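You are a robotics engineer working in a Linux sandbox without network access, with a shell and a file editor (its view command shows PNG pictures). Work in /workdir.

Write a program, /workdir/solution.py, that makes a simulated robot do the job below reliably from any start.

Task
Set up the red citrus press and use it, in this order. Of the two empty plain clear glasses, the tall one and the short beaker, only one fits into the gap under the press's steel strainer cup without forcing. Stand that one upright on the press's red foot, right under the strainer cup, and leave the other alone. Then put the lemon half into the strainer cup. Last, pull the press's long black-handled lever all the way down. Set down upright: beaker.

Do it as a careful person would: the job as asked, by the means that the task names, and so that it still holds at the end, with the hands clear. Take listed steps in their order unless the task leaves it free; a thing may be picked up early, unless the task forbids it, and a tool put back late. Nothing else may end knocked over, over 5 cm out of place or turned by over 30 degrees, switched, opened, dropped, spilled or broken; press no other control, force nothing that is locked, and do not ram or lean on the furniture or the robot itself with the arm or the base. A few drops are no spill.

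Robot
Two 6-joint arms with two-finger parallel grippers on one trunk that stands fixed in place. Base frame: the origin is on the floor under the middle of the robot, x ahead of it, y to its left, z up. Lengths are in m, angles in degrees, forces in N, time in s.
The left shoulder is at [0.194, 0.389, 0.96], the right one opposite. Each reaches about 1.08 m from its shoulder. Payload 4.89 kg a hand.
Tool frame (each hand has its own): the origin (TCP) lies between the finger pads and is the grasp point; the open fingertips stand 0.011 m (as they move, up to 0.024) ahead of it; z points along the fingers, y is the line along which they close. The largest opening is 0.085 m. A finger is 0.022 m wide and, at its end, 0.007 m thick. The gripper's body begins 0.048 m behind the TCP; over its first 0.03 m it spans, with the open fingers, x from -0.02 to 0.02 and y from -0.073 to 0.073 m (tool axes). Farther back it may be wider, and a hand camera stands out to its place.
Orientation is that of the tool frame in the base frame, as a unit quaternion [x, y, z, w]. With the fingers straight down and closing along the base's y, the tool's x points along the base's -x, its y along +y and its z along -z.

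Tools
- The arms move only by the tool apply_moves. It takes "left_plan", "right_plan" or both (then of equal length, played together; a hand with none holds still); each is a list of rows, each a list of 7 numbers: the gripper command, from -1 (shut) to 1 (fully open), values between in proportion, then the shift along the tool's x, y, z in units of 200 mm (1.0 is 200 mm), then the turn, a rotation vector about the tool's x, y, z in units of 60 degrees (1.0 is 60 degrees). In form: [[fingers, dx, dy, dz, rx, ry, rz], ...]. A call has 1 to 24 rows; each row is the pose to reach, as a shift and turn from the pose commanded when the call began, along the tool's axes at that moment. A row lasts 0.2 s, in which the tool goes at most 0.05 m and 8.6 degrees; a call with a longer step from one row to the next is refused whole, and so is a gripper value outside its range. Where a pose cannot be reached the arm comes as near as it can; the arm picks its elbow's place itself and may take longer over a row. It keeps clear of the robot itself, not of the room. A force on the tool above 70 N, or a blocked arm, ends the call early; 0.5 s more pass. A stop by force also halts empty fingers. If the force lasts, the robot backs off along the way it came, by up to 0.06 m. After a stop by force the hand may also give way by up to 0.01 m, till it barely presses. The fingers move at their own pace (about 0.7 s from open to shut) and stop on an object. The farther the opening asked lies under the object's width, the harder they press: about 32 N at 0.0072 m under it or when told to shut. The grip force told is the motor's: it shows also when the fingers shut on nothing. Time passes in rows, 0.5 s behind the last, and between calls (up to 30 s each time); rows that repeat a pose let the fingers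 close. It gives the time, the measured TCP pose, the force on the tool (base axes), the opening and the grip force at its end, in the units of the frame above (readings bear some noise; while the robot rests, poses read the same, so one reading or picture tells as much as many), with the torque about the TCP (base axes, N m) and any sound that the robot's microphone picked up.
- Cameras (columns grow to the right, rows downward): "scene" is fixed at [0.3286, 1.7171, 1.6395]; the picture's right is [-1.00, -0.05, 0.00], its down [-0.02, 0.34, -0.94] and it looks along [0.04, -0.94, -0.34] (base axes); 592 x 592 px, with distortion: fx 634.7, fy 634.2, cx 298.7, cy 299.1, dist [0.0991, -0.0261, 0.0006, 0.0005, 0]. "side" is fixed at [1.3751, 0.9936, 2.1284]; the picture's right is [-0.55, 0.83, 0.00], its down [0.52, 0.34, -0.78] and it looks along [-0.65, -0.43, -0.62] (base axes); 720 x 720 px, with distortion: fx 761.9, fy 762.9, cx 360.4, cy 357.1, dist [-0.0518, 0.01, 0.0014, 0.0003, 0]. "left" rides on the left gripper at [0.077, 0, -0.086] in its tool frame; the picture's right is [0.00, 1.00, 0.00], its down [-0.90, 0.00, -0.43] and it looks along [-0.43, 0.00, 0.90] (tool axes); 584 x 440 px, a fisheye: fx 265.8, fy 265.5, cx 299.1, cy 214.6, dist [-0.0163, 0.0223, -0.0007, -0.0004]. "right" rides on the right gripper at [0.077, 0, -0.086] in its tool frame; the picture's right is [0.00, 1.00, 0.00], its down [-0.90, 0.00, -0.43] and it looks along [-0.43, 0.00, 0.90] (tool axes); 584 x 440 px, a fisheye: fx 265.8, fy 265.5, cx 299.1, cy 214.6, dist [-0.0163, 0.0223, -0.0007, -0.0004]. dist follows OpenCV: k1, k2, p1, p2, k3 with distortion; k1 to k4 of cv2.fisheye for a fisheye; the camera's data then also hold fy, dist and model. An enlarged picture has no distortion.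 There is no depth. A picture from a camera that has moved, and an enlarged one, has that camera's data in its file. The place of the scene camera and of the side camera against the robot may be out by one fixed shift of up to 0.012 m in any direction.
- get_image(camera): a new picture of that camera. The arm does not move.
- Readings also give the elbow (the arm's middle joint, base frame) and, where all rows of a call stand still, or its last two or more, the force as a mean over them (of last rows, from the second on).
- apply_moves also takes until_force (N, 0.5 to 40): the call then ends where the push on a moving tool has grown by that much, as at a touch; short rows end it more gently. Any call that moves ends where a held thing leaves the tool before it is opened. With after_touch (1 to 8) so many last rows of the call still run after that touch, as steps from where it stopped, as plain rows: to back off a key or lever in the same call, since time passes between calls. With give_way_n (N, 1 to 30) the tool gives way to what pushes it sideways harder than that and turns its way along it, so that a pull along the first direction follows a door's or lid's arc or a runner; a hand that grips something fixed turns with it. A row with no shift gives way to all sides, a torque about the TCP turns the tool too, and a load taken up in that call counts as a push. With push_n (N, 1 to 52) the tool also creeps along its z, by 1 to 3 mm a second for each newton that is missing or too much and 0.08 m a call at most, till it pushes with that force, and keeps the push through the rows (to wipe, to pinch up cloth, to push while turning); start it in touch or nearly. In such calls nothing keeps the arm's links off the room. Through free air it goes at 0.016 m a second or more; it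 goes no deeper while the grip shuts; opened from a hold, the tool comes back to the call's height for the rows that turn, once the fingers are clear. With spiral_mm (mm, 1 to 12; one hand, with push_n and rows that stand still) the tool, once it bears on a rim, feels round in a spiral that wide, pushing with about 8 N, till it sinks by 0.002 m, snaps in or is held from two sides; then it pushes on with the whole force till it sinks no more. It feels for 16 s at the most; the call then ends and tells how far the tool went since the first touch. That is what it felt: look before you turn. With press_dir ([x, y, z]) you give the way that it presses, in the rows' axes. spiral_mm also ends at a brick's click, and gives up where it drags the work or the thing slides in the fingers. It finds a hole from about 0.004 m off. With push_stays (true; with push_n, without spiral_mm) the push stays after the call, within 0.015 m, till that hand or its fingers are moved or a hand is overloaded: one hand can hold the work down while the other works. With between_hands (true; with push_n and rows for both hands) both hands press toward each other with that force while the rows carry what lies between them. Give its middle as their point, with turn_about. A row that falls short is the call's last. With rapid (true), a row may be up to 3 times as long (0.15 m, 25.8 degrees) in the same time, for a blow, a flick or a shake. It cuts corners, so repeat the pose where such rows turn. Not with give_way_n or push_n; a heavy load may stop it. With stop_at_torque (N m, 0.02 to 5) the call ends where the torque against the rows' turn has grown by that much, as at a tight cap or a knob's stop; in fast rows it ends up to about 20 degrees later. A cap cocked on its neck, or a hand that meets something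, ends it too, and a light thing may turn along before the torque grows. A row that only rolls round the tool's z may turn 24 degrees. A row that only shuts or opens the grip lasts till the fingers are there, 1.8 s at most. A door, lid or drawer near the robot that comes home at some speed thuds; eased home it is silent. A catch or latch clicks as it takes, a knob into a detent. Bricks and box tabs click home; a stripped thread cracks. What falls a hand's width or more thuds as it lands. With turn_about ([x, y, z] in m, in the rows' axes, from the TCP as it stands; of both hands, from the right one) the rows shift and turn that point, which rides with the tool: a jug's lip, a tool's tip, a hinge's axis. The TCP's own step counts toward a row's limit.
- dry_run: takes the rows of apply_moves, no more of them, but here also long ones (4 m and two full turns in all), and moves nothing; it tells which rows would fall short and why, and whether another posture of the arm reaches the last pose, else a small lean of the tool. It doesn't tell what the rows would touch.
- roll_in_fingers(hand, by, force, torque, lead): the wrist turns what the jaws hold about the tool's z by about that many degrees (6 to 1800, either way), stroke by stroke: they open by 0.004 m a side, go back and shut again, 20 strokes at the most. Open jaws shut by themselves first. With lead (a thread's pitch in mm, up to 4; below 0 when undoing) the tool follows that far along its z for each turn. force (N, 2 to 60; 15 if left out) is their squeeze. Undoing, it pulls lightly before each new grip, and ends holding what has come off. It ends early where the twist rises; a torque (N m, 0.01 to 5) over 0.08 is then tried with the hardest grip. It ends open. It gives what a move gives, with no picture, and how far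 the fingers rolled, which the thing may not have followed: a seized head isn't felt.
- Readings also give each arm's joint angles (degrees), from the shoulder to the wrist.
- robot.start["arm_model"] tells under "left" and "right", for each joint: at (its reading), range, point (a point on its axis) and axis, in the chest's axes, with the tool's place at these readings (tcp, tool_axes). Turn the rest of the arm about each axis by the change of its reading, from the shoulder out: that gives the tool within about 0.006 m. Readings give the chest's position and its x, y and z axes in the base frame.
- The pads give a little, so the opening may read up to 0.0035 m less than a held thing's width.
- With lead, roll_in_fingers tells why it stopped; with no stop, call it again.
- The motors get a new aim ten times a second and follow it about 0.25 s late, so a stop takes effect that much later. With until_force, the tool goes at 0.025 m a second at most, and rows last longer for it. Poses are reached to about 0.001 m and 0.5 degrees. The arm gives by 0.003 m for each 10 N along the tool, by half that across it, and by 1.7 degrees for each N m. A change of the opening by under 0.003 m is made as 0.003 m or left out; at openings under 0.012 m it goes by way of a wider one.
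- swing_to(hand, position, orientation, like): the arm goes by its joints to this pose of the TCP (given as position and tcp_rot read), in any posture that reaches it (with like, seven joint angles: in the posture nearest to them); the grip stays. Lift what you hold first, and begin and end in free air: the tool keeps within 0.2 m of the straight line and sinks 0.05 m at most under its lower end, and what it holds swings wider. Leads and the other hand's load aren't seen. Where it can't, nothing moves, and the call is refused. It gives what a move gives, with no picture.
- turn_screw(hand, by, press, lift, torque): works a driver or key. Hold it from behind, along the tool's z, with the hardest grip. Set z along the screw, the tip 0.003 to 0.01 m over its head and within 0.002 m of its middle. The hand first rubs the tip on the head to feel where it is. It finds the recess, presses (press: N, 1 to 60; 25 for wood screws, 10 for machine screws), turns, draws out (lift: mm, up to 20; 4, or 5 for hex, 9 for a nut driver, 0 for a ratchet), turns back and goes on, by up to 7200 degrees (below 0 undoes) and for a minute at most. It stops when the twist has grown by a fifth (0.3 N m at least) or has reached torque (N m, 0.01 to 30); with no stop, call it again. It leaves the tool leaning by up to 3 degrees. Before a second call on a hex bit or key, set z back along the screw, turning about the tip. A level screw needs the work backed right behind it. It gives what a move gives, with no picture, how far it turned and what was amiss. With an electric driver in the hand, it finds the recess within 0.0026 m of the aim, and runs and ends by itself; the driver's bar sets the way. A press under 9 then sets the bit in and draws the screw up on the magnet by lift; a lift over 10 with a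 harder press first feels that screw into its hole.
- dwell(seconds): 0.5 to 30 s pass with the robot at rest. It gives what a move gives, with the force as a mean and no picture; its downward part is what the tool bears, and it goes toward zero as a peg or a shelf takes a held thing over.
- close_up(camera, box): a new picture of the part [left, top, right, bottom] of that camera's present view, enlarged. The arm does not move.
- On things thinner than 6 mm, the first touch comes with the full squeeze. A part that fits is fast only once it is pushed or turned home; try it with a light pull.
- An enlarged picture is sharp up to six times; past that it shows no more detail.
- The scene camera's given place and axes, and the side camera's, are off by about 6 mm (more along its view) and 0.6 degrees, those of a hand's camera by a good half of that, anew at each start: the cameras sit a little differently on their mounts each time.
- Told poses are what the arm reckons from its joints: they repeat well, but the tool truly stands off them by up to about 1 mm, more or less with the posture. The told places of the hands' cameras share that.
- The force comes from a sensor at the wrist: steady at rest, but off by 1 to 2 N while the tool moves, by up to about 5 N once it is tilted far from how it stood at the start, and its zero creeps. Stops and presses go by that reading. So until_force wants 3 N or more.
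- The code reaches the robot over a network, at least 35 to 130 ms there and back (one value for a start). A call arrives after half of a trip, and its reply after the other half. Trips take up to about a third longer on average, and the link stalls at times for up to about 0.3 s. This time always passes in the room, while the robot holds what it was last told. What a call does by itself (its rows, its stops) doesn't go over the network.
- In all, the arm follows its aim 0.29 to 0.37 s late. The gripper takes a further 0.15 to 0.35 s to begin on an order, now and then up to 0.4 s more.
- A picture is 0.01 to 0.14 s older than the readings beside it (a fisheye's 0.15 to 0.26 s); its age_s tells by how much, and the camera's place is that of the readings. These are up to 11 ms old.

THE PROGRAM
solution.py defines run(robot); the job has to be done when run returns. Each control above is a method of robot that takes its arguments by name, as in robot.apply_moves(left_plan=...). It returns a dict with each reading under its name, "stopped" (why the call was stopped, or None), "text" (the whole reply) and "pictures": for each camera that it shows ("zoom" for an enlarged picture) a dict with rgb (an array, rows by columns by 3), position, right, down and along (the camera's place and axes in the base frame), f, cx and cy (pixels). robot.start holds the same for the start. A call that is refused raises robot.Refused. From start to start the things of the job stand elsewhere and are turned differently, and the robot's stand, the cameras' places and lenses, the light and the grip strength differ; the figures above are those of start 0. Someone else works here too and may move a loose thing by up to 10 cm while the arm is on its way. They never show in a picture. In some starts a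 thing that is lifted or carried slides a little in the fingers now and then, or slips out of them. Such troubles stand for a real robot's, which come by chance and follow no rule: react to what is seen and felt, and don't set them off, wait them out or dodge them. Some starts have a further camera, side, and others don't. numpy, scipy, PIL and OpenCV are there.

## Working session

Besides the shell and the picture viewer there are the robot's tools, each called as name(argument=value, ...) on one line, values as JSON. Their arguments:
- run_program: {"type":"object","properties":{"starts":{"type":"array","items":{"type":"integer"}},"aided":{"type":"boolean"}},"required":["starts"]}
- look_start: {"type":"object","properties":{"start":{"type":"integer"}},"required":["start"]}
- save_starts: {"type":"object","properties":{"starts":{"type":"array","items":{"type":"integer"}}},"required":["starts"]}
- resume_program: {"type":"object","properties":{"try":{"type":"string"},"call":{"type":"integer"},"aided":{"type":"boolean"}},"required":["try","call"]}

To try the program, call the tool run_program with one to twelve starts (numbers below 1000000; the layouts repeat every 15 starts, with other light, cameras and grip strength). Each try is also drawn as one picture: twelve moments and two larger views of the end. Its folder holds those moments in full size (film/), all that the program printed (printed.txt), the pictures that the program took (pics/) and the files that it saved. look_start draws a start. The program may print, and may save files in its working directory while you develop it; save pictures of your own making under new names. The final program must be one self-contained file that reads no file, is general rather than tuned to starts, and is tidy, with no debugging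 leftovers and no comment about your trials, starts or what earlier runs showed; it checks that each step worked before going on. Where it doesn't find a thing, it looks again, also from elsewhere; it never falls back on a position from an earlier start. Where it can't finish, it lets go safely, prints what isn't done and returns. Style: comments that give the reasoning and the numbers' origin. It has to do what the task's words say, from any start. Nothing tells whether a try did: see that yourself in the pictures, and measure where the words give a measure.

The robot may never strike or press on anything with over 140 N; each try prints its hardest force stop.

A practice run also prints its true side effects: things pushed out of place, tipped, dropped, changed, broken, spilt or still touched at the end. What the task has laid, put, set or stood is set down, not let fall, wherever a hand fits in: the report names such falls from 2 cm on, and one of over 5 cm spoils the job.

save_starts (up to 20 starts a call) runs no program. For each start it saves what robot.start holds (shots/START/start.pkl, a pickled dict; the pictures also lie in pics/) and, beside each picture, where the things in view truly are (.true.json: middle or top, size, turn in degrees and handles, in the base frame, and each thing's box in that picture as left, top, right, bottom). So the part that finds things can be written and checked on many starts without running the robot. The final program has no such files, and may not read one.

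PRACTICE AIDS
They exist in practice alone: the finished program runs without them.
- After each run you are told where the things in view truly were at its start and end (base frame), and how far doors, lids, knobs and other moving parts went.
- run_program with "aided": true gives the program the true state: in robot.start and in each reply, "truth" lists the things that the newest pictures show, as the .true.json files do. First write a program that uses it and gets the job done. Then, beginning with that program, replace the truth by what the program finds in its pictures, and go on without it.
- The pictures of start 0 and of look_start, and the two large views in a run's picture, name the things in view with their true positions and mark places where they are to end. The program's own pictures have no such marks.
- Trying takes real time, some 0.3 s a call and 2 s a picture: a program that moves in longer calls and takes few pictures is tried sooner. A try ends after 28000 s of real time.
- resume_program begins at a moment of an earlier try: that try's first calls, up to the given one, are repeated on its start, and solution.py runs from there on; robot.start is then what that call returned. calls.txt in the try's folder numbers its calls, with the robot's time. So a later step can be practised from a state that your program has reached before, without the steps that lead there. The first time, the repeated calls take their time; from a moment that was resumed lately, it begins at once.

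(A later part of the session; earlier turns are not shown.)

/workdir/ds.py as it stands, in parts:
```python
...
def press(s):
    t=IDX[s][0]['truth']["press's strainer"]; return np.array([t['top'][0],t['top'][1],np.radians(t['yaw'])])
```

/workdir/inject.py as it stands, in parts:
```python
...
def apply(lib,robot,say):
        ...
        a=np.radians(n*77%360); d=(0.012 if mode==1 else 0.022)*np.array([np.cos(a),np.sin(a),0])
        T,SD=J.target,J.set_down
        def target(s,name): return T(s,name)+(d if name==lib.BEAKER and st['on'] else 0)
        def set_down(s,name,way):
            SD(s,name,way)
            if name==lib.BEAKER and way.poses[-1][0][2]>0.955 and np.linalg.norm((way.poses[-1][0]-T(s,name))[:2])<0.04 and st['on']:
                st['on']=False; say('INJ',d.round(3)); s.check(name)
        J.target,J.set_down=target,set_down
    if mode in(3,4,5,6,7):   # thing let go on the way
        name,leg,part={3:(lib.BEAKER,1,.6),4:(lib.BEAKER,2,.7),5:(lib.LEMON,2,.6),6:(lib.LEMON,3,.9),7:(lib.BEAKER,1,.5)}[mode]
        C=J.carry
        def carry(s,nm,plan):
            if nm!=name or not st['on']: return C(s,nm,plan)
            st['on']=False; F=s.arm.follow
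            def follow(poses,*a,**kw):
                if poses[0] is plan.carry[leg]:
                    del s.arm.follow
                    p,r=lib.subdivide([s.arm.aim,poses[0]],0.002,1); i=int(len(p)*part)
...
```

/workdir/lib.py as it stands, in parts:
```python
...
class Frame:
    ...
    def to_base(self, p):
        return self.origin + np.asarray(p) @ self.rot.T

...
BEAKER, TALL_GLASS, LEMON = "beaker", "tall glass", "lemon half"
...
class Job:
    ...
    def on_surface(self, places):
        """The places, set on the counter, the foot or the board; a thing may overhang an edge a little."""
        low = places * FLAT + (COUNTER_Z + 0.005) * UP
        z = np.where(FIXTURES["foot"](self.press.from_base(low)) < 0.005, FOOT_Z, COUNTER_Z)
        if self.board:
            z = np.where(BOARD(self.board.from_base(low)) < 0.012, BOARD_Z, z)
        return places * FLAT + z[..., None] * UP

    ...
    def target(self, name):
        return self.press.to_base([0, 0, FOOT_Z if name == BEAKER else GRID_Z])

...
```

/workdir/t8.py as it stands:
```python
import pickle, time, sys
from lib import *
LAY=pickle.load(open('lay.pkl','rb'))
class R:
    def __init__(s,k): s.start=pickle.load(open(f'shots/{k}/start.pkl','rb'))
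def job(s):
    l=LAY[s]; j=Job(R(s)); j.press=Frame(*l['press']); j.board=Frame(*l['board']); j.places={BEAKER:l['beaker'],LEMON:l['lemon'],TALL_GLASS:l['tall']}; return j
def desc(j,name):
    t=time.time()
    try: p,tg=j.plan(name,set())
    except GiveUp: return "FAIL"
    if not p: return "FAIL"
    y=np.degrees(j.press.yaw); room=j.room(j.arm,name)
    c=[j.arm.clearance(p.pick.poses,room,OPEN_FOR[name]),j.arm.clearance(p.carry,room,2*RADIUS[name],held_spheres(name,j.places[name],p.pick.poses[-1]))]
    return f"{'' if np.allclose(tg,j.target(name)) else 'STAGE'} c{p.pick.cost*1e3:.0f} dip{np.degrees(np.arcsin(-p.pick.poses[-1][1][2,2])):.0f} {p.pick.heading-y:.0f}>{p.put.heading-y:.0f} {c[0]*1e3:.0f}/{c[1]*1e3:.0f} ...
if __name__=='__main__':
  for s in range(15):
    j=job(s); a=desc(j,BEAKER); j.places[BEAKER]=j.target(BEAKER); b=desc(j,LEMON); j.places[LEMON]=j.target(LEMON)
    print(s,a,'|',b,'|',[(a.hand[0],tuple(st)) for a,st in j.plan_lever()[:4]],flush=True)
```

run_program(starts=[200,201,202,203,204,205,206,207,208,209,210,211], aided=true)

```text
start 200: the program ran to its end; ended at 171 s after 127 calls; force stops 0; side effects: none; picture: runs/031_start200/film.png
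truly, at the start (base frame, m): juice beaker middle [0.852, 0.072, 0.943], turned 65.0 degrees; foot of the press top [0.7, -0.04, 0.912], turned 0.0 degrees; lemon half middle [0.786, 0.334, 0.94], turned -60.0 degrees; press's strainer top [0.7, -0.04, 1.075], turned 0.0 degrees; press lever middle [0.7, -0.151, 1.298], turned to 100.0 degrees (shut 100.0, open 0.0); syrup pump middle [0.865, -0.051, 1.094], slid to -0.0 (shut 0.0, open 0.013)
truly, at the end (base frame, m): juice beaker middle [0.7, -0.042, 0.955], turned 65.0 degrees; foot of the press top [0.7, -0.04, 0.912], turned 0.0 degrees; lemon half middle [0.701, -0.039, 1.092], turned -57.0 degrees; press's strainer top [0.7, -0.04, 1.075], turned 0.0 degrees; press lever middle [0.7, -0.151, 1.298], turned to 100.0 degrees (shut 100.0, open 0.0); syrup pump middle [0.865, -0.051, 1.094], slid to -0.0 (shut 0.0, open 0.013)
truly, parts that move: press lever turns from 100 (shut) to 0 (open) degrees: 100 at the start, -0 to 100 on the way, 100 at the end; syrup pump slides from 0 (shut) to 13 (open) mm: -0 at the start, -0 to -0 on the way, -0 at the end
Done: the beaker and the lemon half are in place, and the lever went all the way down.

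start 201: the program ran to its end; ended at 263 s after 201 calls; force stops 0; side effects: none; picture: runs/031_start201/film.png
truly, at the start (base frame, m): juice beaker middle [0.751, 0.088, 0.943], turned 46.0 degrees; foot of the press top [0.65, -0.04, 0.912], turned 0.0 degrees; lemon half middle [0.815, 0.242, 0.94], turned 67.0 degrees; press's strainer top [0.65, -0.04, 1.075], turned 0.0 degrees; press lever middle [0.65, -0.151, 1.298], turned to 100.0 degrees (shut 100.0, open 0.0); wooden board middle [0.75, 0.284, 0.911], turned 3.0 degrees; syrup pump middle [0.815, -0.051, 1.094], slid to -0.0 (shut 0.0, open 0.013)
truly, at the end (base frame, m): juice beaker middle [0.649, -0.041, 0.955], turned 26.0 degrees; foot of the press top [0.65, -0.04, 0.912], turned 0.0 degrees; lemon half middle [0.651, -0.038, 1.092], turned 66.0 degrees; press's strainer top [0.65, -0.04, 1.075], turned 0.0 degrees; press lever middle [0.65, -0.151, 1.298], turned to 100.0 degrees (shut 100.0, open 0.0); syrup pump middle [0.815, -0.051, 1.094], slid to -0.0 (shut 0.0, open 0.013)
truly, parts that move: press lever turns from 100 (shut) to 0 (open) degrees: 100 at the start, 0 to 100 on the way, 100 at the end; syrup pump slides from 0 (shut) to 13 (open) mm: -0 at the start, -0 to -0 on the way, -0 at the end
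The beaker is not where it was seen.
Done: the beaker and the lemon half are in place, and the lever went all the way down.

start 202: the program ran to its end; ended at 229 s after 165 calls; force stops 0; side effects: none; picture: runs/031_start202/film.png
truly, at the start (base frame, m): juice beaker middle [0.363, 0.561, 0.943], turned 179.0 degrees; foot of the press top [0.523, 0.396, 0.912], turned 45.0 degrees; lemon half middle [0.286, 0.803, 0.94], turned 57.0 degrees; press's strainer top [0.523, 0.396, 1.075], turned 45.0 degrees; press lever middle [0.601, 0.318, 1.298], turned to 100.0 degrees (shut 100.0, open 0.0)
truly, at the end (base frame, m): juice beaker middle [0.523, 0.396, 0.955], turned -178.0 degrees; foot of the press top [0.523, 0.396, 0.912], turned 45.0 degrees; lemon half middle [0.524, 0.395, 1.092], turned 56.0 degrees; press's strainer top [0.523, 0.396, 1.075], turned 45.0 degrees; press lever middle [0.601, 0.318, 1.298], turned to 100.0 degrees (shut 100.0, open 0.0); syrup pump middle [0.648, 0.505, 1.094], slid to -0.0 (shut 0.0, open 0.013)
truly, parts that move: press lever turns from 100 (shut) to 0 (open) degrees: 100 at the start, 0 to 100 on the way, 100 at the end; syrup pump slides from 0 (shut) to 13 (open) mm: -0 at the start, -0 to -0 on the way, -0 at the end
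Done: the beaker and the lemon half are in place, and the lever went all the way down.

start 203: the program ran to its end; ended at 182 s after 145 calls; force stops 0; side effects: none; picture: runs/031_start203/film.png
truly, at the start (base frame, m): juice beaker middle [0.777, 0.04, 0.943], turned 10.0 degrees; foot of the press top [0.65, -0.09, 0.912], turned 0.0 degrees; lemon half middle [0.82, 0.355, 0.94], turned 73.0 degrees; press's strainer top [0.65, -0.09, 1.075], turned 0.0 degrees; press lever middle [0.65, -0.201, 1.298], turned to 100.0 degrees (shut 100.0, open 0.0); syrup pump middle [0.815, -0.101, 1.094], slid to -0.0 (shut 0.0, open 0.013); wooden board middle [0.75, 0.389, 0.911], turned 3.0 degrees; sugar syrup bottle middle [0.815, -0.12, 0.981], turned 180.0 degrees
truly, at the end (base frame, m): juice beaker middle [0.65, -0.091, 0.955], turned 10.0 degrees; foot of the press top [0.65, -0.09, 0.912], turned 0.0 degrees; lemon half middle [0.651, -0.088, 1.092], turned 73.0 degrees; press's strainer top [0.65, -0.09, 1.075], turned 0.0 degrees; press lever middle [0.65, -0.201, 1.298], turned to 100.0 degrees (shut 100.0, open 0.0); syrup pump middle [0.815, -0.101, 1.094], slid to -0.0 (shut 0.0, open 0.013)
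truly, parts that move: press lever turns from 100 (shut) to 0 (open) degrees: 100 at the start, -0 to 100 on the way, 100 at the end; syrup pump slides from 0 (shut) to 13 (open) mm: -0 at the start, -0 to -0 on the way, -0 at the end; top bar drawer unit drawer slides from 0 (shut) to 475 (open) mm: 0 at the start, 0 to 0 on the way, 0 at the end
Done: the beaker and the lemon half are in place, and the lever went all the way down.

start 204: the program ran to its end; ended at 247 s after 201 calls; force stops 0; side effects: none; picture: runs/031_start204/film.png
truly, at the start (base frame, m): juice beaker middle [0.809, 0.105, 0.943], turned -110.0 degrees; foot of the press top [0.7, -0.09, 0.912], turned 0.0 degrees; lemon half middle [1.031, 0.326, 0.94], turned -18.0 degrees; press's strainer top [0.7, -0.09, 1.075], turned 0.0 degrees; press lever middle [0.7, -0.201, 1.298], turned to 100.0 degrees (shut 100.0, open 0.0); syrup pump middle [0.865, -0.101, 1.094], slid to -0.0 (shut 0.0, open 0.013)
truly, at the end (base frame, m): juice beaker middle [0.701, -0.091, 0.955], turned -109.0 degrees; foot of the press top [0.7, -0.09, 0.912], turned 0.0 degrees; lemon half middle [0.699, -0.092, 1.092], turned -15.0 degrees; press's strainer top [0.7, -0.09, 1.075], turned 0.0 degrees; press lever middle [0.7, -0.201, 1.298], turned to 100.0 degrees (shut 100.0, open 0.0); syrup pump middle [0.865, -0.101, 1.094], slid to -0.0 (shut 0.0, open 0.013)
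truly, parts that move: press lever turns from 100 (shut) to 0 (open) degrees: 100 at the start, -0 to 100 on the way, 100 at the end; syrup pump slides from 0 (shut) to 13 (open) mm: -0 at the start, -0 to -0 on the way, -0 at the end; top bar drawer unit drawer slides from 0 (shut) to 475 (open) mm: 0 at the start, 0 to 0 on the way, 0 at the end; second bar drawer unit drawer slides from 0 (shut) to 475 (open) mm: 0 at the start, 0 to 0 on the way, 0 at the end
The beaker is not where it was seen.
The lemon half slipped out of the fingers.
Done: the beaker and the lemon half are in place, and the lever went all the way down.

start 205: the program ran to its end; ended at 208 s after 156 calls; force stops 0; side effects: none; picture: runs/031_start205/film.png
truly, at the start (base frame, m): juice beaker middle [0.842, 0.185, 0.943], turned -130.0 degrees; foot of the press top [0.7, -0.04, 0.912], turned 0.0 degrees; lemon half middle [0.793, 0.375, 0.94], turned 145.0 degrees; press's strainer top [0.7, -0.04, 1.075], turned 0.0 degrees; press lever middle [0.7, -0.151, 1.298], turned to 100.0 degrees (shut 100.0, open 0.0); syrup pump middle [0.865, -0.051, 1.094], slid to -0.0 (shut 0.0, open 0.013)
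truly, at the end (base frame, m): juice beaker middle [0.7, -0.041, 0.955], turned -129.0 degrees; foot of the press top [0.7, -0.04, 0.912], turned 0.0 degrees; lemon half middle [0.7, -0.04, 1.092], turned 144.0 degrees; press's strainer top [0.7, -0.04, 1.075], turned 0.0 degrees; press lever middle [0.7, -0.151, 1.298], turned to 100.0 degrees (shut 100.0, open 0.0); syrup pump middle [0.865, -0.051, 1.094], slid to -0.0 (shut 0.0, open 0.013)
truly, parts that move: press lever turns from 100 (shut) to 0 (open) degrees: 100 at the start, -0 to 100 on the way, 100 at the end; syrup pump slides from 0 (shut) to 13 (open) mm: -0 at the start, -0 to -0 on the way, -0 at the end
The beaker is not where it was seen.
Done: the beaker and the lemon half are in place, and the lever went all the way down.

start 206: the program ran to its end; ended at 222 s after 172 calls; force stops 0; side effects: none; picture: runs/031_start206/film.png
truly, at the start (base frame, m): juice beaker middle [0.866, 0.16, 0.943], turned -160.0 degrees; foot of the press top [0.65, -0.04, 0.912], turned 0.0 degrees; lemon half middle [0.835, 0.367, 0.94], turned 166.0 degrees; press's strainer top [0.65, -0.04, 1.075], turned 0.0 degrees; press lever middle [0.65, -0.151, 1.298], turned to 100.0 degrees (shut 100.0, open 0.0); wooden board middle [0.75, 0.343, 0.911], turned 3.0 degrees; syrup pump middle [0.815, -0.051, 1.094], slid to -0.0 (shut 0.0, open 0.013)
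truly, at the end (base frame, m): juice beaker middle [0.652, -0.041, 0.955], turned -163.0 degrees; foot of the press top [0.65, -0.04, 0.912], turned 0.0 degrees; lemon half middle [0.649, -0.042, 1.092], turned 166.0 degrees; press's strainer top [0.65, -0.04, 1.075], turned 0.0 degrees; press lever middle [0.65, -0.151, 1.298], turned to 100.0 degrees (shut 100.0, open 0.0); syrup pump middle [0.815, -0.051, 1.094], slid to -0.0 (shut 0.0, open 0.013)
truly, parts that move: press lever turns from 100 (shut) to 0 (open) degrees: 100 at the start, -0 to 100 on the way, 100 at the end; syrup pump slides from 0 (shut) to 13 (open) mm: -0 at the start, -0 to -0 on the way, -0 at the end; second bar drawer unit drawer slides from 0 (shut) to 475 (open) mm: 0 at the start, 0 to 0 on the way, 0 at the end
The beaker is not where it was seen.
Done: the beaker and the lemon half are in place, and the lever went all the way down.

start 207: the program ran to its end; ended at 176 s after 127 calls; force stops 0; side effects: none; picture: runs/031_start207/film.png
truly, at the start (base frame, m): juice beaker middle [0.699, 0.211, 0.943], turned 93.0 degrees; foot of the press top [0.7, -0.04, 0.912], turned 0.0 degrees; lemon half middle [0.752, 0.332, 0.94], turned 164.0 degrees; press's strainer top [0.7, -0.04, 1.075], turned 0.0 degrees; press lever middle [0.7, -0.151, 1.298], turned to 100.0 degrees (shut 100.0, open 0.0); wooden board middle [0.688, 0.385, 0.911], turned 3.0 degrees; syrup pump middle [0.865, -0.051, 1.094], slid to -0.0 (shut 0.0, open 0.013)
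truly, at the end (base frame, m): juice beaker middle [0.702, -0.04, 0.955], turned 93.0 degrees; foot of the press top [0.7, -0.04, 0.912], turned 0.0 degrees; lemon half middle [0.7, -0.038, 1.092], turned 164.0 degrees; press's strainer top [0.7, -0.04, 1.075], turned 0.0 degrees; press lever middle [0.7, -0.151, 1.298], turned to 100.0 degrees (shut 100.0, open 0.0); syrup pump middle [0.865, -0.051, 1.094], slid to -0.0 (shut 0.0, open 0.013)
truly, parts that move: press lever turns from 100 (shut) to 0 (open) degrees: 100 at the start, -0 to 100 on the way, 100 at the end; syrup pump slides from 0 (shut) to 13 (open) mm: -0 at the start, -0 to -0 on the way, -0 at the end
Done: the beaker and the lemon half are in place, and the lever went all the way down.

start 208: the program ran to its end; ended at 194 s after 154 calls; force stops 0; side effects: none; picture: runs/031_start208/film.png
truly, at the start (base frame, m): juice beaker middle [0.684, 0.145, 0.943], turned -104.0 degrees; foot of the press top [0.7, -0.04, 0.912], turned 0.0 degrees; lemon half middle [0.764, 0.32, 0.94], turned 42.0 degrees; press's strainer top [0.7, -0.04, 1.075], turned 0.0 degrees; press lever middle [0.7, -0.151, 1.298], turned to 100.0 degrees (shut 100.0, open 0.0); wooden board middle [0.8, 0.329, 0.911], turned 3.0 degrees; syrup pump middle [0.865, -0.051, 1.094], slid to -0.0 (shut 0.0, open 0.013)
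truly, at the end (base frame, m): juice beaker middle [0.701, -0.04, 0.955], turned -108.0 degrees; foot of the press top [0.7, -0.04, 0.912], turned 0.0 degrees; lemon half middle [0.702, -0.039, 1.093], turned 46.0 degrees; press's strainer top [0.7, -0.04, 1.075], turned 0.0 degrees; press lever middle [0.7, -0.151, 1.298], turned to 100.0 degrees (shut 100.0, open 0.0); syrup pump middle [0.865, -0.051, 1.094], slid to -0.0 (shut 0.0, open 0.013)
truly, parts that move: press lever turns from 100 (shut) to 0 (open) degrees: 100 at the start, -0 to 100 on the way, 100 at the end; syrup pump slides from 0 (shut) to 13 (open) mm: -0 at the start, -0 to -0 on the way, -0 at the end
The lemon half is not where it was seen.
Done: the beaker and the lemon half are in place, and the lever went all the way down.

start 209: the program ran to its end; ended at 208 s after 162 calls; force stops 0; side effects: none; picture: runs/031_start209/film.png
truly, at the start (base frame, m): juice beaker middle [0.926, 0.075, 0.943], turned 139.0 degrees; foot of the press top [0.7, -0.09, 0.912], turned 0.0 degrees; lemon half middle [0.784, 0.232, 0.94], turned -53.0 degrees; press's strainer top [0.7, -0.09, 1.075], turned 0.0 degrees; press lever middle [0.7, -0.201, 1.298], turned to 100.0 degrees (shut 100.0, open 0.0); syrup pump middle [0.865, -0.101, 1.094], slid to -0.0 (shut 0.0, open 0.013); wooden board middle [0.8, 0.249, 0.911], turned 3.0 degrees
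truly, at the end (base frame, m): juice beaker middle [0.699, -0.09, 0.955], turned 139.0 degrees; foot of the press top [0.7, -0.09, 0.912], turned 0.0 degrees; lemon half middle [0.7, -0.087, 1.093], turned -53.0 degrees; press's strainer top [0.7, -0.09, 1.075], turned 0.0 degrees; press lever middle [0.7, -0.201, 1.298], turned to 100.0 degrees (shut 100.0, open 0.0); syrup pump middle [0.865, -0.101, 1.094], slid to -0.0 (shut 0.0, open 0.013)
truly, parts that move: press lever turns from 100 (shut) to 0 (open) degrees: 100 at the start, -0 to 100 on the way, 100 at the end; syrup pump slides from 0 (shut) to 13 (open) mm: -0 at the start, -0 to -0 on the way, -0 at the end
Done: the beaker and the lemon half are in place, and the lever went all the way down.

start 210: the program ran to its end; ended at 195 s after 149 calls; force stops 0; side effects: none; picture: runs/031_start210/film.png
truly, at the start (base frame, m): juice beaker middle [0.513, 0.641, 0.943], turned 67.0 degrees; foot of the press top [0.488, 0.502, 0.912], turned 45.0 degrees; lemon half middle [0.305, 0.84, 0.94], turned 22.0 degrees; press's strainer top [0.488, 0.502, 1.075], turned 45.0 degrees; press lever middle [0.566, 0.424, 1.298], turned to 100.0 degrees (shut 100.0, open 0.0)
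truly, at the end (base frame, m): juice beaker middle [0.489, 0.502, 0.955], turned 67.0 degrees; foot of the press top [0.488, 0.502, 0.912], turned 45.0 degrees; lemon half middle [0.488, 0.505, 1.092], turned 18.0 degrees; press's strainer top [0.488, 0.502, 1.075], turned 45.0 degrees; press lever middle [0.566, 0.424, 1.298], turned to 100.0 degrees (shut 100.0, open 0.0)
truly, parts that move: press lever turns from 100 (shut) to 0 (open) degrees: 100 at the start, -0 to 100 on the way, 100 at the end; syrup pump slides from 0 (shut) to 13 (open) mm: -0 at the start, -0 to -0 on the way, -0 at the end
The lemon half is not where it was seen.
Done: the beaker and the lemon half are in place, and the lever went all the way down.

start 211: the program ran to its end; ended at 185 s after 144 calls; force stops 0; side effects: none; picture: runs/031_start211/film.png
truly, at the start (base frame, m): juice beaker middle [0.662, 0.078, 0.943], turned 159.0 degrees; foot of the press top [0.7, -0.09, 0.912], turned 0.0 degrees; lemon half middle [0.893, 0.403, 0.94], turned 91.0 degrees; press's strainer top [0.7, -0.09, 1.075], turned 0.0 degrees; press lever middle [0.7, -0.201, 1.298], turned to 100.0 degrees (shut 100.0, open 0.0); syrup pump middle [0.865, -0.101, 1.094], slid to -0.0 (shut 0.0, open 0.013)
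truly, at the end (base frame, m): juice beaker middle [0.7, -0.089, 0.955], turned 159.0 degrees; foot of the press top [0.7, -0.09, 0.912], turned 0.0 degrees; lemon half middle [0.699, -0.089, 1.092], turned 92.0 degrees; press's strainer top [0.7, -0.09, 1.075], turned 0.0 degrees; press lever middle [0.7, -0.201, 1.298], turned to 100.0 degrees (shut 100.0, open 0.0); syrup pump middle [0.865, -0.101, 1.094], slid to -0.0 (shut 0.0, open 0.013)
truly, parts that move: press lever turns from 100 (shut) to 0 (open) degrees: 100 at the start, 0 to 100 on the way, 100 at the end; syrup pump slides from 0 (shut) to 13 (open) mm: -0 at the start, -0 to -0 on the way, -0 at the end; top bar drawer unit drawer slides from 0 (shut) to 475 (open) mm: 0 at the start, 0 to 0 on the way, 0 at the end; second bar drawer unit drawer slides from 0 (shut) to 475 (open) mm: 0 at the start, 0 to 0 on the way, 0 at the end
Done: the beaker and the lemon half are in place, and the lever went all the way down.
```

```bash
cd /workdir && python3 rep.py 031
```

```text
200(5) l.97 S[l2.9,b2.2,tFalse] b.57 b.60 | l.97 S[b1.2,l3.1,t5.0] l.95 l.89 | b.62 right(0,-20,1)True off 2/1 S26 F40 min-0.0
201(6) l.95 S[l1.7,b2.4,t4.7] b?.16 | l.97 S[l3.9,b4.1,t4.7] b.74 | l.97 S[l2.2,b2.5,t3.8] b.70 b.56 | l.97 S[b1.2,l1.7,t3.8] l.92 l.92 | b.55 right(0,-20,1)True off 1/2 S29 F41 min0.0
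202(7) l.97 S[l1.6,b0.6,t2.0] b.73 | l.97 S[l1.1,b2.3,t3.5] b.70 b.61 | l.97 S[b0.9,l1.6,t2.0] l.94 l.84 | b.58 right(0,0,1)True off 0/1 S25 F36 min0.0
203(8) l.99 S[l2.4,b1.1,t3.3] b.55 b.64 | l.98 S[b0.5,l2.4,t3.3] l.98 l.96 | b.65 right(0,-20,1)True off 1/2 S29 F39 min-0.0
204(9) l.76 S[l2.2,b1.3,tFalse] b?.11 | l.99 S[l2.2,b1.6,t1.6] b.69 b.67 | l.71 S[b0.6,l2.2,t1.6] l.96 LOST LEMON HALF l?.29 l?.33 l?.36 | l.96 S[b0.6,l4.0,t1.6] l.99 l.94 | b.65 right(0,0,1)True off 1/2 S35 F38 min-0.0
205(10) l.98 S[l2.0,b1.1,tFalse] b?.21 | l.97 S[l1.6,b2.7,t2.5] b.63 b.60 | l.98 S[b1.4,l2.0,t0.5] l.97 l.95 | b.57 right(0,-20,1)True off 1/0 S24 F44 min-0.0
206(11) l.98 S[l2.1,b2.8,tFalse] b?.20 | l.95 S[l2.1,b1.9,t4.3] b.72 b.60 | l.98 S[b2.1,l1.5,t4.3] l.95 l.95 | b.60 right(0,-20,1)True off 2/2 S23 F36 min-0.0
207(12) l.98 S[l2.0,b1.8,t3.5] b.70 b.63 | l.98 S[b1.2,l3.5,t3.5] l.98 l.89 | b.62 right(0,-20,1)True off 2/2 S20 F40 min-0.0
208(13) l.97 S[l1.9,b1.5,tFalse] b.62 b.62 | l.97 S[b0.5,l1.6,t1.1] l?.22 | l.98 S[b0.5,l3.0,t1.1] l.96 l.92 | b.62 right(0,-20,1)True off 1/2 S29 F33 min-0.0
209(14) l.98 S[l0.5,b3.8,t4.1] b.70 | l.97 S[l2.1,b0.5,t6.0] b.71 b.69 | l.97 S[b1.1,l1.8,t4.2] l.96 l.93 | b.64 right(0,0,1)True off 1/3 S39 F45 min-0.0
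210(0) l.99 S[l2.3,b1.8,t2.7] b.71 b.60 | l.98 S[b1.3,l1.7,t2.7] l?.34 | l.98 S[b1.3,l1.1,t2.7] l.96 l.85 | b.60 left(-15,60,1)True off 1/3 S27 F47 min-0.0
211(1) l.95 S[l0.9,b0.7,tFalse] b.53 b.57 | l.94 S[b1.1,l1.7,t5.4] l.93 l.91 | b.62 right(0,0,1)True off 1/1 S43 F42 min0.0
```

```bash
cd /workdir; grep -B6 -A4 "LOST" runs/031_start204/log.txt | cut -c1-330 | sed 's/bring\/move\/move\///'; for d in $(grep -l "LOST" runs/0*/log.txt); do echo $d; grep -h "left the\|has left" $d | grep -v work_lever | head -2 | sed -E 's/.*follow . (\[[^]]*\]).*(\(.lemon[^)]*\)).*/\1 \2/'; done
```

```text
109 105.7 follow l [1.0201, 0.3308, 1.0004] F [1.3, 1.3, 0.6] o 0.08 0.0   ('juice', 0.701, -0.091, 0.955, 0) ('lemon', 1.031, 0.326, 0.94, 0) 100.0
   # spot lemon half [1.0338 0.3252 0.922 ] 0.962
113 110.2 follow l [1.0343, 0.3247, 0.9453] F [1.4, 1.5, 0.6] o 0.08 0.1   ('juice', 0.701, -0.091, 0.955, 0) ('lemon', 1.031, 0.326, 0.94, 0) 100.0
114 112.3 take/grip/follow l [1.0342, 0.3247, 0.9454] F [1.4, 1.3, 0.9] o 0.0528 20.9   ('juice', 0.701, -0.091, 0.955, 0) ('lemon', 1.032, 0.326, 0.94, 0) 100.0
115 113.9 carry/follow l [1.0345, 0.3248, 0.9733] F [1.2, 1.1, -0.8] o 0.0528 21.2   ('juice', 0.701, -0.091, 0.955, 0) ('lemon', 1.032, 0.326, 0.968, 0) 100.0
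116 117.8 carry/follow l [0.7233, 0.0785, 0.9747] F [1.3, 1.2, 0.0] o 0.0454 0.1 stopped in row 17 (left hand): the held thing left the tool; the commanded pose is now the measured one  ('juice', 0.701, -0.091, 0.955, 0) ('lemon', 0.78, 0.127, 0.918, 0) 100.0
   # LOST lemon half
118 120.9 carry/escape/escape/grip/follow l [0.7233, 0.0781, 0.9745] F [1.6, 1.0, 0.2] o 0.0806 0.0   ('juice', 0.701, -0.091, 0.955, 0) ('lemon', 0.78, 0.127, 0.918, 0) 100.0
119 124.3 carry/escape/escape/follow l [0.7104, 0.0859, 1.1098] F [0.7, 1.5, -0.3] o 0.0806 0.0   ('juice', 0.701, -0.091, 0.955, 0) ('lemon', 0.78, 0.127, 0.918, 0) 100.0
120 126.2 check/look/travel/follow l [0.687, -0.0552, 1.2395] F [0.4, 0.4, 0.6] o 0.0851 0.0   ('juice', 0.701, -0.091, 0.955, 0) ('lemon', 0.78, 0.127, 0.918, 0) 100.0
   # spot lemon half None 0.288
runs/026_start3012/log.txt
[0.6996, 0.1093, 0.9746] ('lemon', 0.705, 0.129, 0.918, 0)
runs/026_start4502/log.txt
runs/026_start6005/log.txt
runs/026_start7503/log.txt
[0.6532, 0.165, 0.9753] ('lemon', 0.699, 0.222, 0.918, 0)
runs/026_start9006/log.txt
runs/031_start204/log.txt
[0.7233, 0.0785, 0.9747] ('lemon', 0.78, 0.127, 0.918, 0)
```

```bash
cd /workdir && cat > t18.py <<'E'
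from t8 import *
from multiprocessing import Pool
def f(s):
    out=[str(s)]
    for d in ((0,0.064),(0,0.075),(0,0.09),(0,0.11),(0.04,0.06),(-0.04,0.06),(0.07,0.05),(0.09,0.08),(-0.08,0.03),(0.085,0.0)):
        j=job(s); j.places[BEAKER]=j.target(BEAKER); j.places[LEMON]=j.on_surface(j.press.to_base([*d,0]))
        out.append(desc(j,LEMON).split(' n')[0].replace(' c0 dip',''))
    return ' |'.join(out)
if __name__=='__main__':
    with Pool(2) as p: print('\n'.join(p.map(f,(0,7,3,9,12,14))))
E
time python3 t18.py
```

```text
0 |FAIL |FAIL |70 -85>-85 6/16 |70 -115>-115 10/22 |70 -125>-125 4/5 |70 -55>-55 4/5 |70 -95>-95 5/10 |70 -95>-95 5/16 |FAIL |FAIL
7 |FAIL |FAIL |70 -85>-85 6/16 |70 -115>-115 10/22 |70 -125>-125 4/5 |70 -55>-55 4/5 |70 -95>-95 5/10 |70 -95>-95 5/16 |FAIL |FAIL
3 |FAIL |70 -90>-90 6/7 |70 -90>-90 9/16 |70 -110>-110 11/22 |70 -130>-130 4/4 |70 -50>-50 4/4 |70 -90>-90 4/6 |55 -100>-100 9/16 |55 0>-30 5/14 |FAIL
9 |FAIL |70 -90>-90 6/7 |70 -90>-90 9/16 |70 -110>-110 11/22 |70 -120>-110 4/4 |70 -50>-50 4/4 |70 -90>-90 4/6 |55 -100>-100 9/16 |55 0>-30 5/14 |FAIL
12 |FAIL |70 -90>-90 6/7 |70 -90>-90 9/16 |70 -110>-110 11/22 |70 -120>-120 4/4 |70 -50>-50 4/4 |70 -90>-90 4/6 |55 -100>-100 9/16 |55 0>-30 5/14 |FAIL
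14 |FAIL |70 -90>-90 6/7 |70 -90>-90 9/16 |70 -110>-110 11/22 |70 -120>-110 4/4 |70 -50>-50 4/4 |70 -90>-90 4/6 |55 -100>-100 9/16 |55 0>-30 5/14 |FAIL
real	0m32.870s
user	0m56.766s
sys	0m2.638s
```

```bash
cd /workdir && sed -i 's/if mode in(3,4,5,6,7):/if mode in(3,4,5,6,7,8,9,10):/; s/7:(lib.BEAKER,1,.5)}/7:(lib.BEAKER,1,.5),8:(lib.LEMON,3,.25),9:(lib.LEMON,3,.55),10:(lib.LEMON,3,.7)}/' inject.py && grep -n "8:" inject.py | cut -c1-80
```

```text
15:        name,leg,part={3:(lib.BEAKER,1,.6),4:(lib.BEAKER,2,.7),5:(lib.LEMON,2
```

run_program(starts=[12003,13505,13508,15012], aided=true)

```text
start 12003: the program ran to its end; ended at 185 s after 194 calls; force stops 0; side effects: juice beaker tipped; picture: runs/032_start12003/film.png
truly, at the start (base frame, m): juice beaker middle [0.748, 0.181, 0.943], turned -13.0 degrees; foot of the press top [0.65, 0.01, 0.912], turned 0.0 degrees; lemon half middle [0.88, 0.448, 0.94], turned 108.0 degrees; press's strainer top [0.65, 0.01, 1.075], turned 0.0 degrees; press lever middle [0.65, -0.101, 1.298], turned to 100.0 degrees (shut 100.0, open 0.0); syrup pump middle [0.815, -0.001, 1.094], slid to -0.0 (shut 0.0, open 0.013)
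truly, at the end (base frame, m): juice beaker middle [0.64, 0.017, 0.944], turned 14.0 degrees; foot of the press top [0.65, 0.01, 0.912], turned 0.0 degrees; lemon half middle [0.88, 0.448, 0.94], turned 108.0 degrees; press's strainer top [0.65, 0.01, 1.075], turned 0.0 degrees; press lever middle [0.65, -0.101, 1.298], turned to 100.0 degrees (shut 100.0, open 0.0); syrup pump middle [0.815, -0.001, 1.094], slid to -0.0 (shut 0.0, open 0.013); sugar syrup bottle middle [0.815, -0.02, 0.981], turned 180.0 degrees; lid middle [0.94, 0.01, 1.066], turned 170.0 degrees; lemon juice bottle middle [0.94, 0.01, 0.986], turned 170.0 degrees; lid middle [0.965, -0.135, 1.136], turned 175.0 degrees; gin bottle middle [0.965, -0.135, 1.021], turned 175.0 degrees
truly, parts that move: press lever turns from 100 (shut) to 0 (open) degrees: 100 at the start, 100 to 100 on the way, 100 at the end; syrup pump slides from 0 (shut) to 13 (open) mm: -0 at the start, -0 to -0 on the way, -0 at the end
The beaker is not where it was seen.
Not done: stand the beaker under the strainer; put the lemon half into the strainer; pull the lever down (the beaker is nowhere to be seen).

start 13505: the program ran to its end; ended at 216 s after 209 calls; force stops 0; side effects: lemon half was dropped, not set down; lemon half was let fall 20 cm into its place; picture: runs/032_start13505/film.png
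truly, at the start (base frame, m): juice beaker middle [0.852, 0.072, 0.943], turned 65.0 degrees; foot of the press top [0.7, -0.04, 0.912], turned 0.0 degrees; lemon half middle [0.786, 0.334, 0.94], turned -60.0 degrees; press's strainer top [0.7, -0.04, 1.075], turned 0.0 degrees; press lever middle [0.7, -0.151, 1.298], turned to 100.0 degrees (shut 100.0, open 0.0); syrup pump middle [0.865, -0.051, 1.094], slid to -0.0 (shut 0.0, open 0.013)
truly, at the end (base frame, m): juice beaker middle [0.695, -0.075, 0.955], turned 65.0 degrees; foot of the press top [0.7, -0.04, 0.912], turned 0.0 degrees; lemon half middle [0.719, 0.047, 0.918], turned 25.0 degrees; press's strainer top [0.7, -0.04, 1.075], turned 0.0 degrees; press lever middle [0.7, -0.151, 1.298], turned to 100.0 degrees (shut 100.0, open 0.0); syrup pump middle [0.865, -0.051, 1.094], slid to -0.0 (shut 0.0, open 0.013); sugar syrup bottle middle [0.865, -0.07, 0.981], turned 180.0 degrees; lid middle [0.99, -0.04, 1.066], turned 170.0 degrees; lemon juice bottle middle [0.99, -0.04, 0.986], turned 170.0 degrees; lid middle [1.015, -0.185, 1.136], turned 175.0 degrees; gin bottle middle [1.015, -0.185, 1.021], turned 175.0 degrees; wooden board middle [0.841, 0.385, 0.911], turned 3.0 degrees
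truly, parts that move: press lever turns from 100 (shut) to 0 (open) degrees: 100 at the start, 100 to 100 on the way, 100 at the end; syrup pump slides from 0 (shut) to 13 (open) mm: -0 at the start, -0 to -0 on the way, -0 at the end
The lemon half slipped out of the fingers.
The lemon half is not where it was seen.
The lemon half is not where it was seen.
The lemon half is not where it was seen.
The lemon half is not where it was seen.
The lemon half is not where it was seen.
The lemon half is not where it was seen.
The lemon half is not where it was seen.
The lemon half is not where it was seen.
Not done: put the lemon half into the strainer; pull the lever down (the lemon half is not in its place: there is no clear way to move it).

start 13508: the program ran to its end; ended at 253 s after 191 calls; force stops 0; side effects: none; picture: runs/032_start13508/film.png
truly, at the start (base frame, m): juice beaker middle [0.777, 0.04, 0.943], turned 10.0 degrees; foot of the press top [0.65, -0.09, 0.912], turned 0.0 degrees; lemon half middle [0.82, 0.355, 0.94], turned 73.0 degrees; press's strainer top [0.65, -0.09, 1.075], turned 0.0 degrees; press lever middle [0.65, -0.201, 1.298], turned to 100.0 degrees (shut 100.0, open 0.0); syrup pump middle [0.815, -0.101, 1.094], slid to -0.0 (shut 0.0, open 0.013); wooden board middle [0.75, 0.389, 0.911], turned 3.0 degrees; sugar syrup bottle middle [0.815, -0.12, 0.981], turned 180.0 degrees
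truly, at the end (base frame, m): juice beaker middle [0.649, -0.091, 0.955], turned 10.0 degrees; foot of the press top [0.65, -0.09, 0.912], turned 0.0 degrees; lemon half middle [0.65, -0.089, 1.092], turned 77.0 degrees; press's strainer top [0.65, -0.09, 1.075], turned 0.0 degrees; press lever middle [0.65, -0.201, 1.298], turned to 100.0 degrees (shut 100.0, open 0.0); syrup pump middle [0.815, -0.101, 1.094], slid to -0.0 (shut 0.0, open 0.013)
truly, parts that move: press lever turns from 100 (shut) to 0 (open) degrees: 100 at the start, -0 to 100 on the way, 100 at the end; syrup pump slides from 0 (shut) to 13 (open) mm: -0 at the start, -0 to -0 on the way, -0 at the end; top bar drawer unit drawer slides from 0 (shut) to 475 (open) mm: 0 at the start, 0 to 0 on the way, 0 at the end
The lemon half slipped out of the fingers.
Done: the beaker and the lemon half are in place, and the lever went all the way down.

start 15012: the program ran to its end; ended at 243 s after 176 calls; force stops 0; side effects: none; picture: runs/032_start15012/film.png
truly, at the start (base frame, m): juice beaker middle [0.699, 0.211, 0.943], turned 93.0 degrees; foot of the press top [0.7, -0.04, 0.912], turned 0.0 degrees; lemon half middle [0.752, 0.332, 0.94], turned 164.0 degrees; press's strainer top [0.7, -0.04, 1.075], turned 0.0 degrees; press lever middle [0.7, -0.151, 1.298], turned to 100.0 degrees (shut 100.0, open 0.0); wooden board middle [0.688, 0.385, 0.911], turned 3.0 degrees; syrup pump middle [0.865, -0.051, 1.094], slid to -0.0 (shut 0.0, open 0.013)
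truly, at the end (base frame, m): juice beaker middle [0.693, -0.039, 0.955], turned 93.0 degrees; foot of the press top [0.7, -0.04, 0.912], turned 0.0 degrees; lemon half middle [0.699, -0.04, 1.092], turned 163.0 degrees; press's strainer top [0.7, -0.04, 1.075], turned 0.0 degrees; press lever middle [0.7, -0.151, 1.298], turned to 100.0 degrees (shut 100.0, open 0.0); syrup pump middle [0.865, -0.051, 1.094], slid to -0.0 (shut 0.0, open 0.013)
truly, parts that move: press lever turns from 100 (shut) to 0 (open) degrees: 100 at the start, -0 to 100 on the way, 100 at the end; syrup pump slides from 0 (shut) to 13 (open) mm: -0 at the start, -0 to -0 on the way, -0 at the end
The lemon half slipped out of the fingers.
Done: the beaker and the lemon half are in place, and the lever went all the way down.
```

```bash
cd /workdir && python3 rep.py 032 | cut -c1-500; for d in runs/032_*; do grep -h -A1 "INJ drop" $d/log.txt | tail -1 | sed -E 's/.*follow . (\[[^]]*\]).*(\(.lemon[^)]*\)).*/\1 \2/'; done
```

```text
12003(3) l.98 S[l2.8,b2.2,tFalse] b?.16 | l.98 S[l1.5,b1.5,t7.8] b.66 b?.23 b?.28 b?.18 | l.97 S[l2.8,t4.2] b?.21 b?.28 b?.19 l.98 S[l2.8,t3.5] b?.20 b?.28 b?.17 off 12/495 S35 F5 min100.0
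13505(5) l.99 S[l1.1,b1.2,tFalse] b.68 b.60 | l.98 S[b0.5,l1.3,t1.4] l.91 INJ DROP LOST LEMON HALF l?.26 l?.24 l?.34 | l?.45 l?.52 l?.46 l?.32 l.61 S[b0.5,t3.7,l10.9] NOPLAN l.59 S[b0.5,l6.2,t1.4] l.63 | l.59 | l.60 | l.61 | l.62 | l.58 | l.62 | l.58 | off 35/89 S27 F1 min100.0
13508(8) l.98 S[l2.5,b2.1,t1.3] b.43 b.52 | l.97 S[b1.7,l2.3,t0.7] l.92 LOST LEMON HALF l?.28 l?.32 l?.39 | l.98 S[b1.7,l1.6,t2.3] l.99 l.94 | b.55 right(0,-20,1)True off 1/1 S22 F41 min-0.0
15012(12) l.99 S[l1.1,b1.0,t2.5] b.65 b.60 | l.98 S[b1.1,l1.9,t2.5] l.99 INJ DROP LOST LEMON HALF l?.28 l?.25 l?.36 | l.00 S[b1.1,l0.3,t2.5] l.00 l.97 | b.58 right(0,-20,1)True off 7/1 S22 F40 min-0.0
[0.7004, 0.0147, 1.1312] ('lemon', 0.719, 0.047, 0.918, 148)
[0.6994, -0.0034, 1.131] ('lemon', 0.702, 0.112, 0.918, 0)
```

```bash
cd /workdir; sed 's/bring\/move\/move\///' runs/032_start12003/log.txt | sed -E "s/\('lemon.*//" | cut -c1-260 | sed -n 8,42p
```

```text
28 26.4 bring/find/survey/survey/look/travel/follow l [0.6812, 0.2858, 1.338] F [0.4, 0.0, -0.2] o 0.0853 0.2   ('juice', 0.748, 0.181, 0.943, 0) 
   # board [0.1862 0.422  0.    ] 2.933 1
   # survey ('lemo', [0.879, 0.445, 0.922], 2.8) ('beak', [0.747, 0.179, 0.9], 2.2) ('tall', [1.043, 0.397, 0.9], False)
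   # plan beaker (-130, -130, 4) [0.6493 0.0089 0.912 ]
37 35.7 travel/follow l [0.7591, 0.1935, 1.1104] F [-0.1, -0.3, 0.8] o 0.0853 0.0   ('juice', 0.748, 0.181, 0.943, 0) 
39 37.5 follow l [0.7591, 0.1938, 1.0225] F [-0.6, -0.4, 0.9] o 0.0853 0.1   ('juice', 0.7, 0.214, 0.943, 0) 
   # spot beaker None 0.158
43 40.2 follow l [0.7594, 0.1938, 1.1098] F [-1.1, -0.8, 0.5] o 0.0853 0.1   ('juice', 0.7, 0.214, 0.943, 0) 
   # move True
44 43.2 bring/find/survey/survey/look/travel/follow l [0.6829, 0.37, 1.3169] F [0.5, 0.0, 0.3] o 0.0853 0.0   ('juice', 0.7, 0.214, 0.943, 0) 
   # spot lemon half [0.8807 0.4467 0.922 ] 0.978
56 52.8 bring/find/survey/survey/look/travel/follow l [0.6083, 0.1635, 1.3172] F [0.6, 0.5, -0.7] o 0.0853 0.0   ('juice', 0.7, 0.214, 0.943, 0) 
   # board [0.1862 0.418  0.    ] 2.933 1
   # survey ('lemo', [0.881, 0.447, 0.922], 1.5) ('beak', [0.699, 0.213, 0.9], 1.5) ('tall', [1.043, 0.395, 0.9], 7.8)
   # plan beaker (-70, -70, 4) [0.6493 0.0089 0.912 ]
65 61.8 travel/follow l [0.6921, 0.2316, 1.1097] F [-0.3, -0.2, 0.2] o 0.0853 0.0   ('juice', 0.7, 0.214, 0.943, 0) 
67 63.6 follow l [0.6923, 0.2306, 1.0227] F [-0.2, 0.0, 0.3] o 0.0853 0.0   ('juice', 0.7, 0.214, 0.943, 0) 
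   # spot beaker [0.7    0.2133 0.9   ] 0.655
71 68.8 follow l [0.6977, 0.217, 0.9482] F [-0.8, -0.2, 0.8] o 0.0853 0.1   ('juice', 0.7, 0.214, 0.943, 0) 
72 71.0 take/grip/follow l [0.6977, 0.2171, 0.9483] F [-1.3, -0.7, 3.4] o 0.0649 34.3   ('juice', 0.699, 0.214, 0.943, 0) 
73 72.3 carry/carry/follow l [0.6976, 0.2172, 0.9678] F [-0.7, -0.4, -0.9] o 0.0649 34.8   ('juice', 0.697, 0.217, 0.947, 9) 
74 75.0 carry/carry/follow l [0.6068, 0.1252, 0.9799] F [-0.8, -0.1, -0.6] o 0.0649 34.0   ('juice', 0.606, 0.125, 0.959, 9) 
75 77.0 carry/carry/follow l [0.6334, 0.0503, 0.9755] F [-0.2, 1.0, 4.8] o 0.0649 34.9   ('juice', 0.63, 0.063, 0.962, 40) 
76 78.3 carry/carry/follow l [0.6473, 0.0121, 0.9694] F [-1.4, 0.4, 3.7] o 0.0649 34.7   ('juice', 0.643, 0.028, 0.961, 50) 
77 79.4 carry/carry/set_down/follow l [0.647, 0.012, 0.9688] F [-0.7, -0.5, -0.7] o 0.0649 34.9 stopped in row 3 (left hand): the force on the tool changed by as much as was asked; the commanded pose now lies on the row's line  ('juice', 0.642, 0.029, 0.962, 5
78 80.8 carry/carry/set_down/grip/follow l [0.6475, 0.0122, 0.9688] F [-0.4, 0.0, 0.3] o 0.0853 0.1   ('juice', 0.64, 0.017, 0.944, 87) 
79 82.5 carry/carry/set_down/withdraw/follow l [0.6274, 0.069, 0.9655] F [-0.7, -0.7, 0.2] o 0.0853 0.1   ('juice', 0.64, 0.017, 0.944, 87) 
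80 85.2 carry/carry/set_down/withdraw/follow l [0.6237, 0.0792, 1.1101] F [-0.3, -0.6, 0.0] o 0.0853 0.0   ('juice', 0.64, 0.017, 0.944, 87) 
81 86.5 check/look/travel/follow l [0.6262, 0.0732, 1.0991] F [0.3, 0.1, 0.4] o 0.0853 0.1   ('juice', 0.64, 0.017, 0.944, 87) 
   # spot beaker None 0.228
85 89.9 check/look/travel/follow l [0.6609, 0.0763, 1.0987] F [-0.7, -0.8, 1.7] o 0.0853 0.1   ('juice', 0.64, 0.017, 0.944, 87) 
   # spot beaker None 0.279
89 94.6 check/look/travel/follow l [0.5908, 0.0432, 1.099] F [0.8, 0.2, -0.5] o 0.0853 0.0   ('juice', 0.64, 0.017, 0.944, 87) 
   # spot beaker None 0.178
   # move True
```

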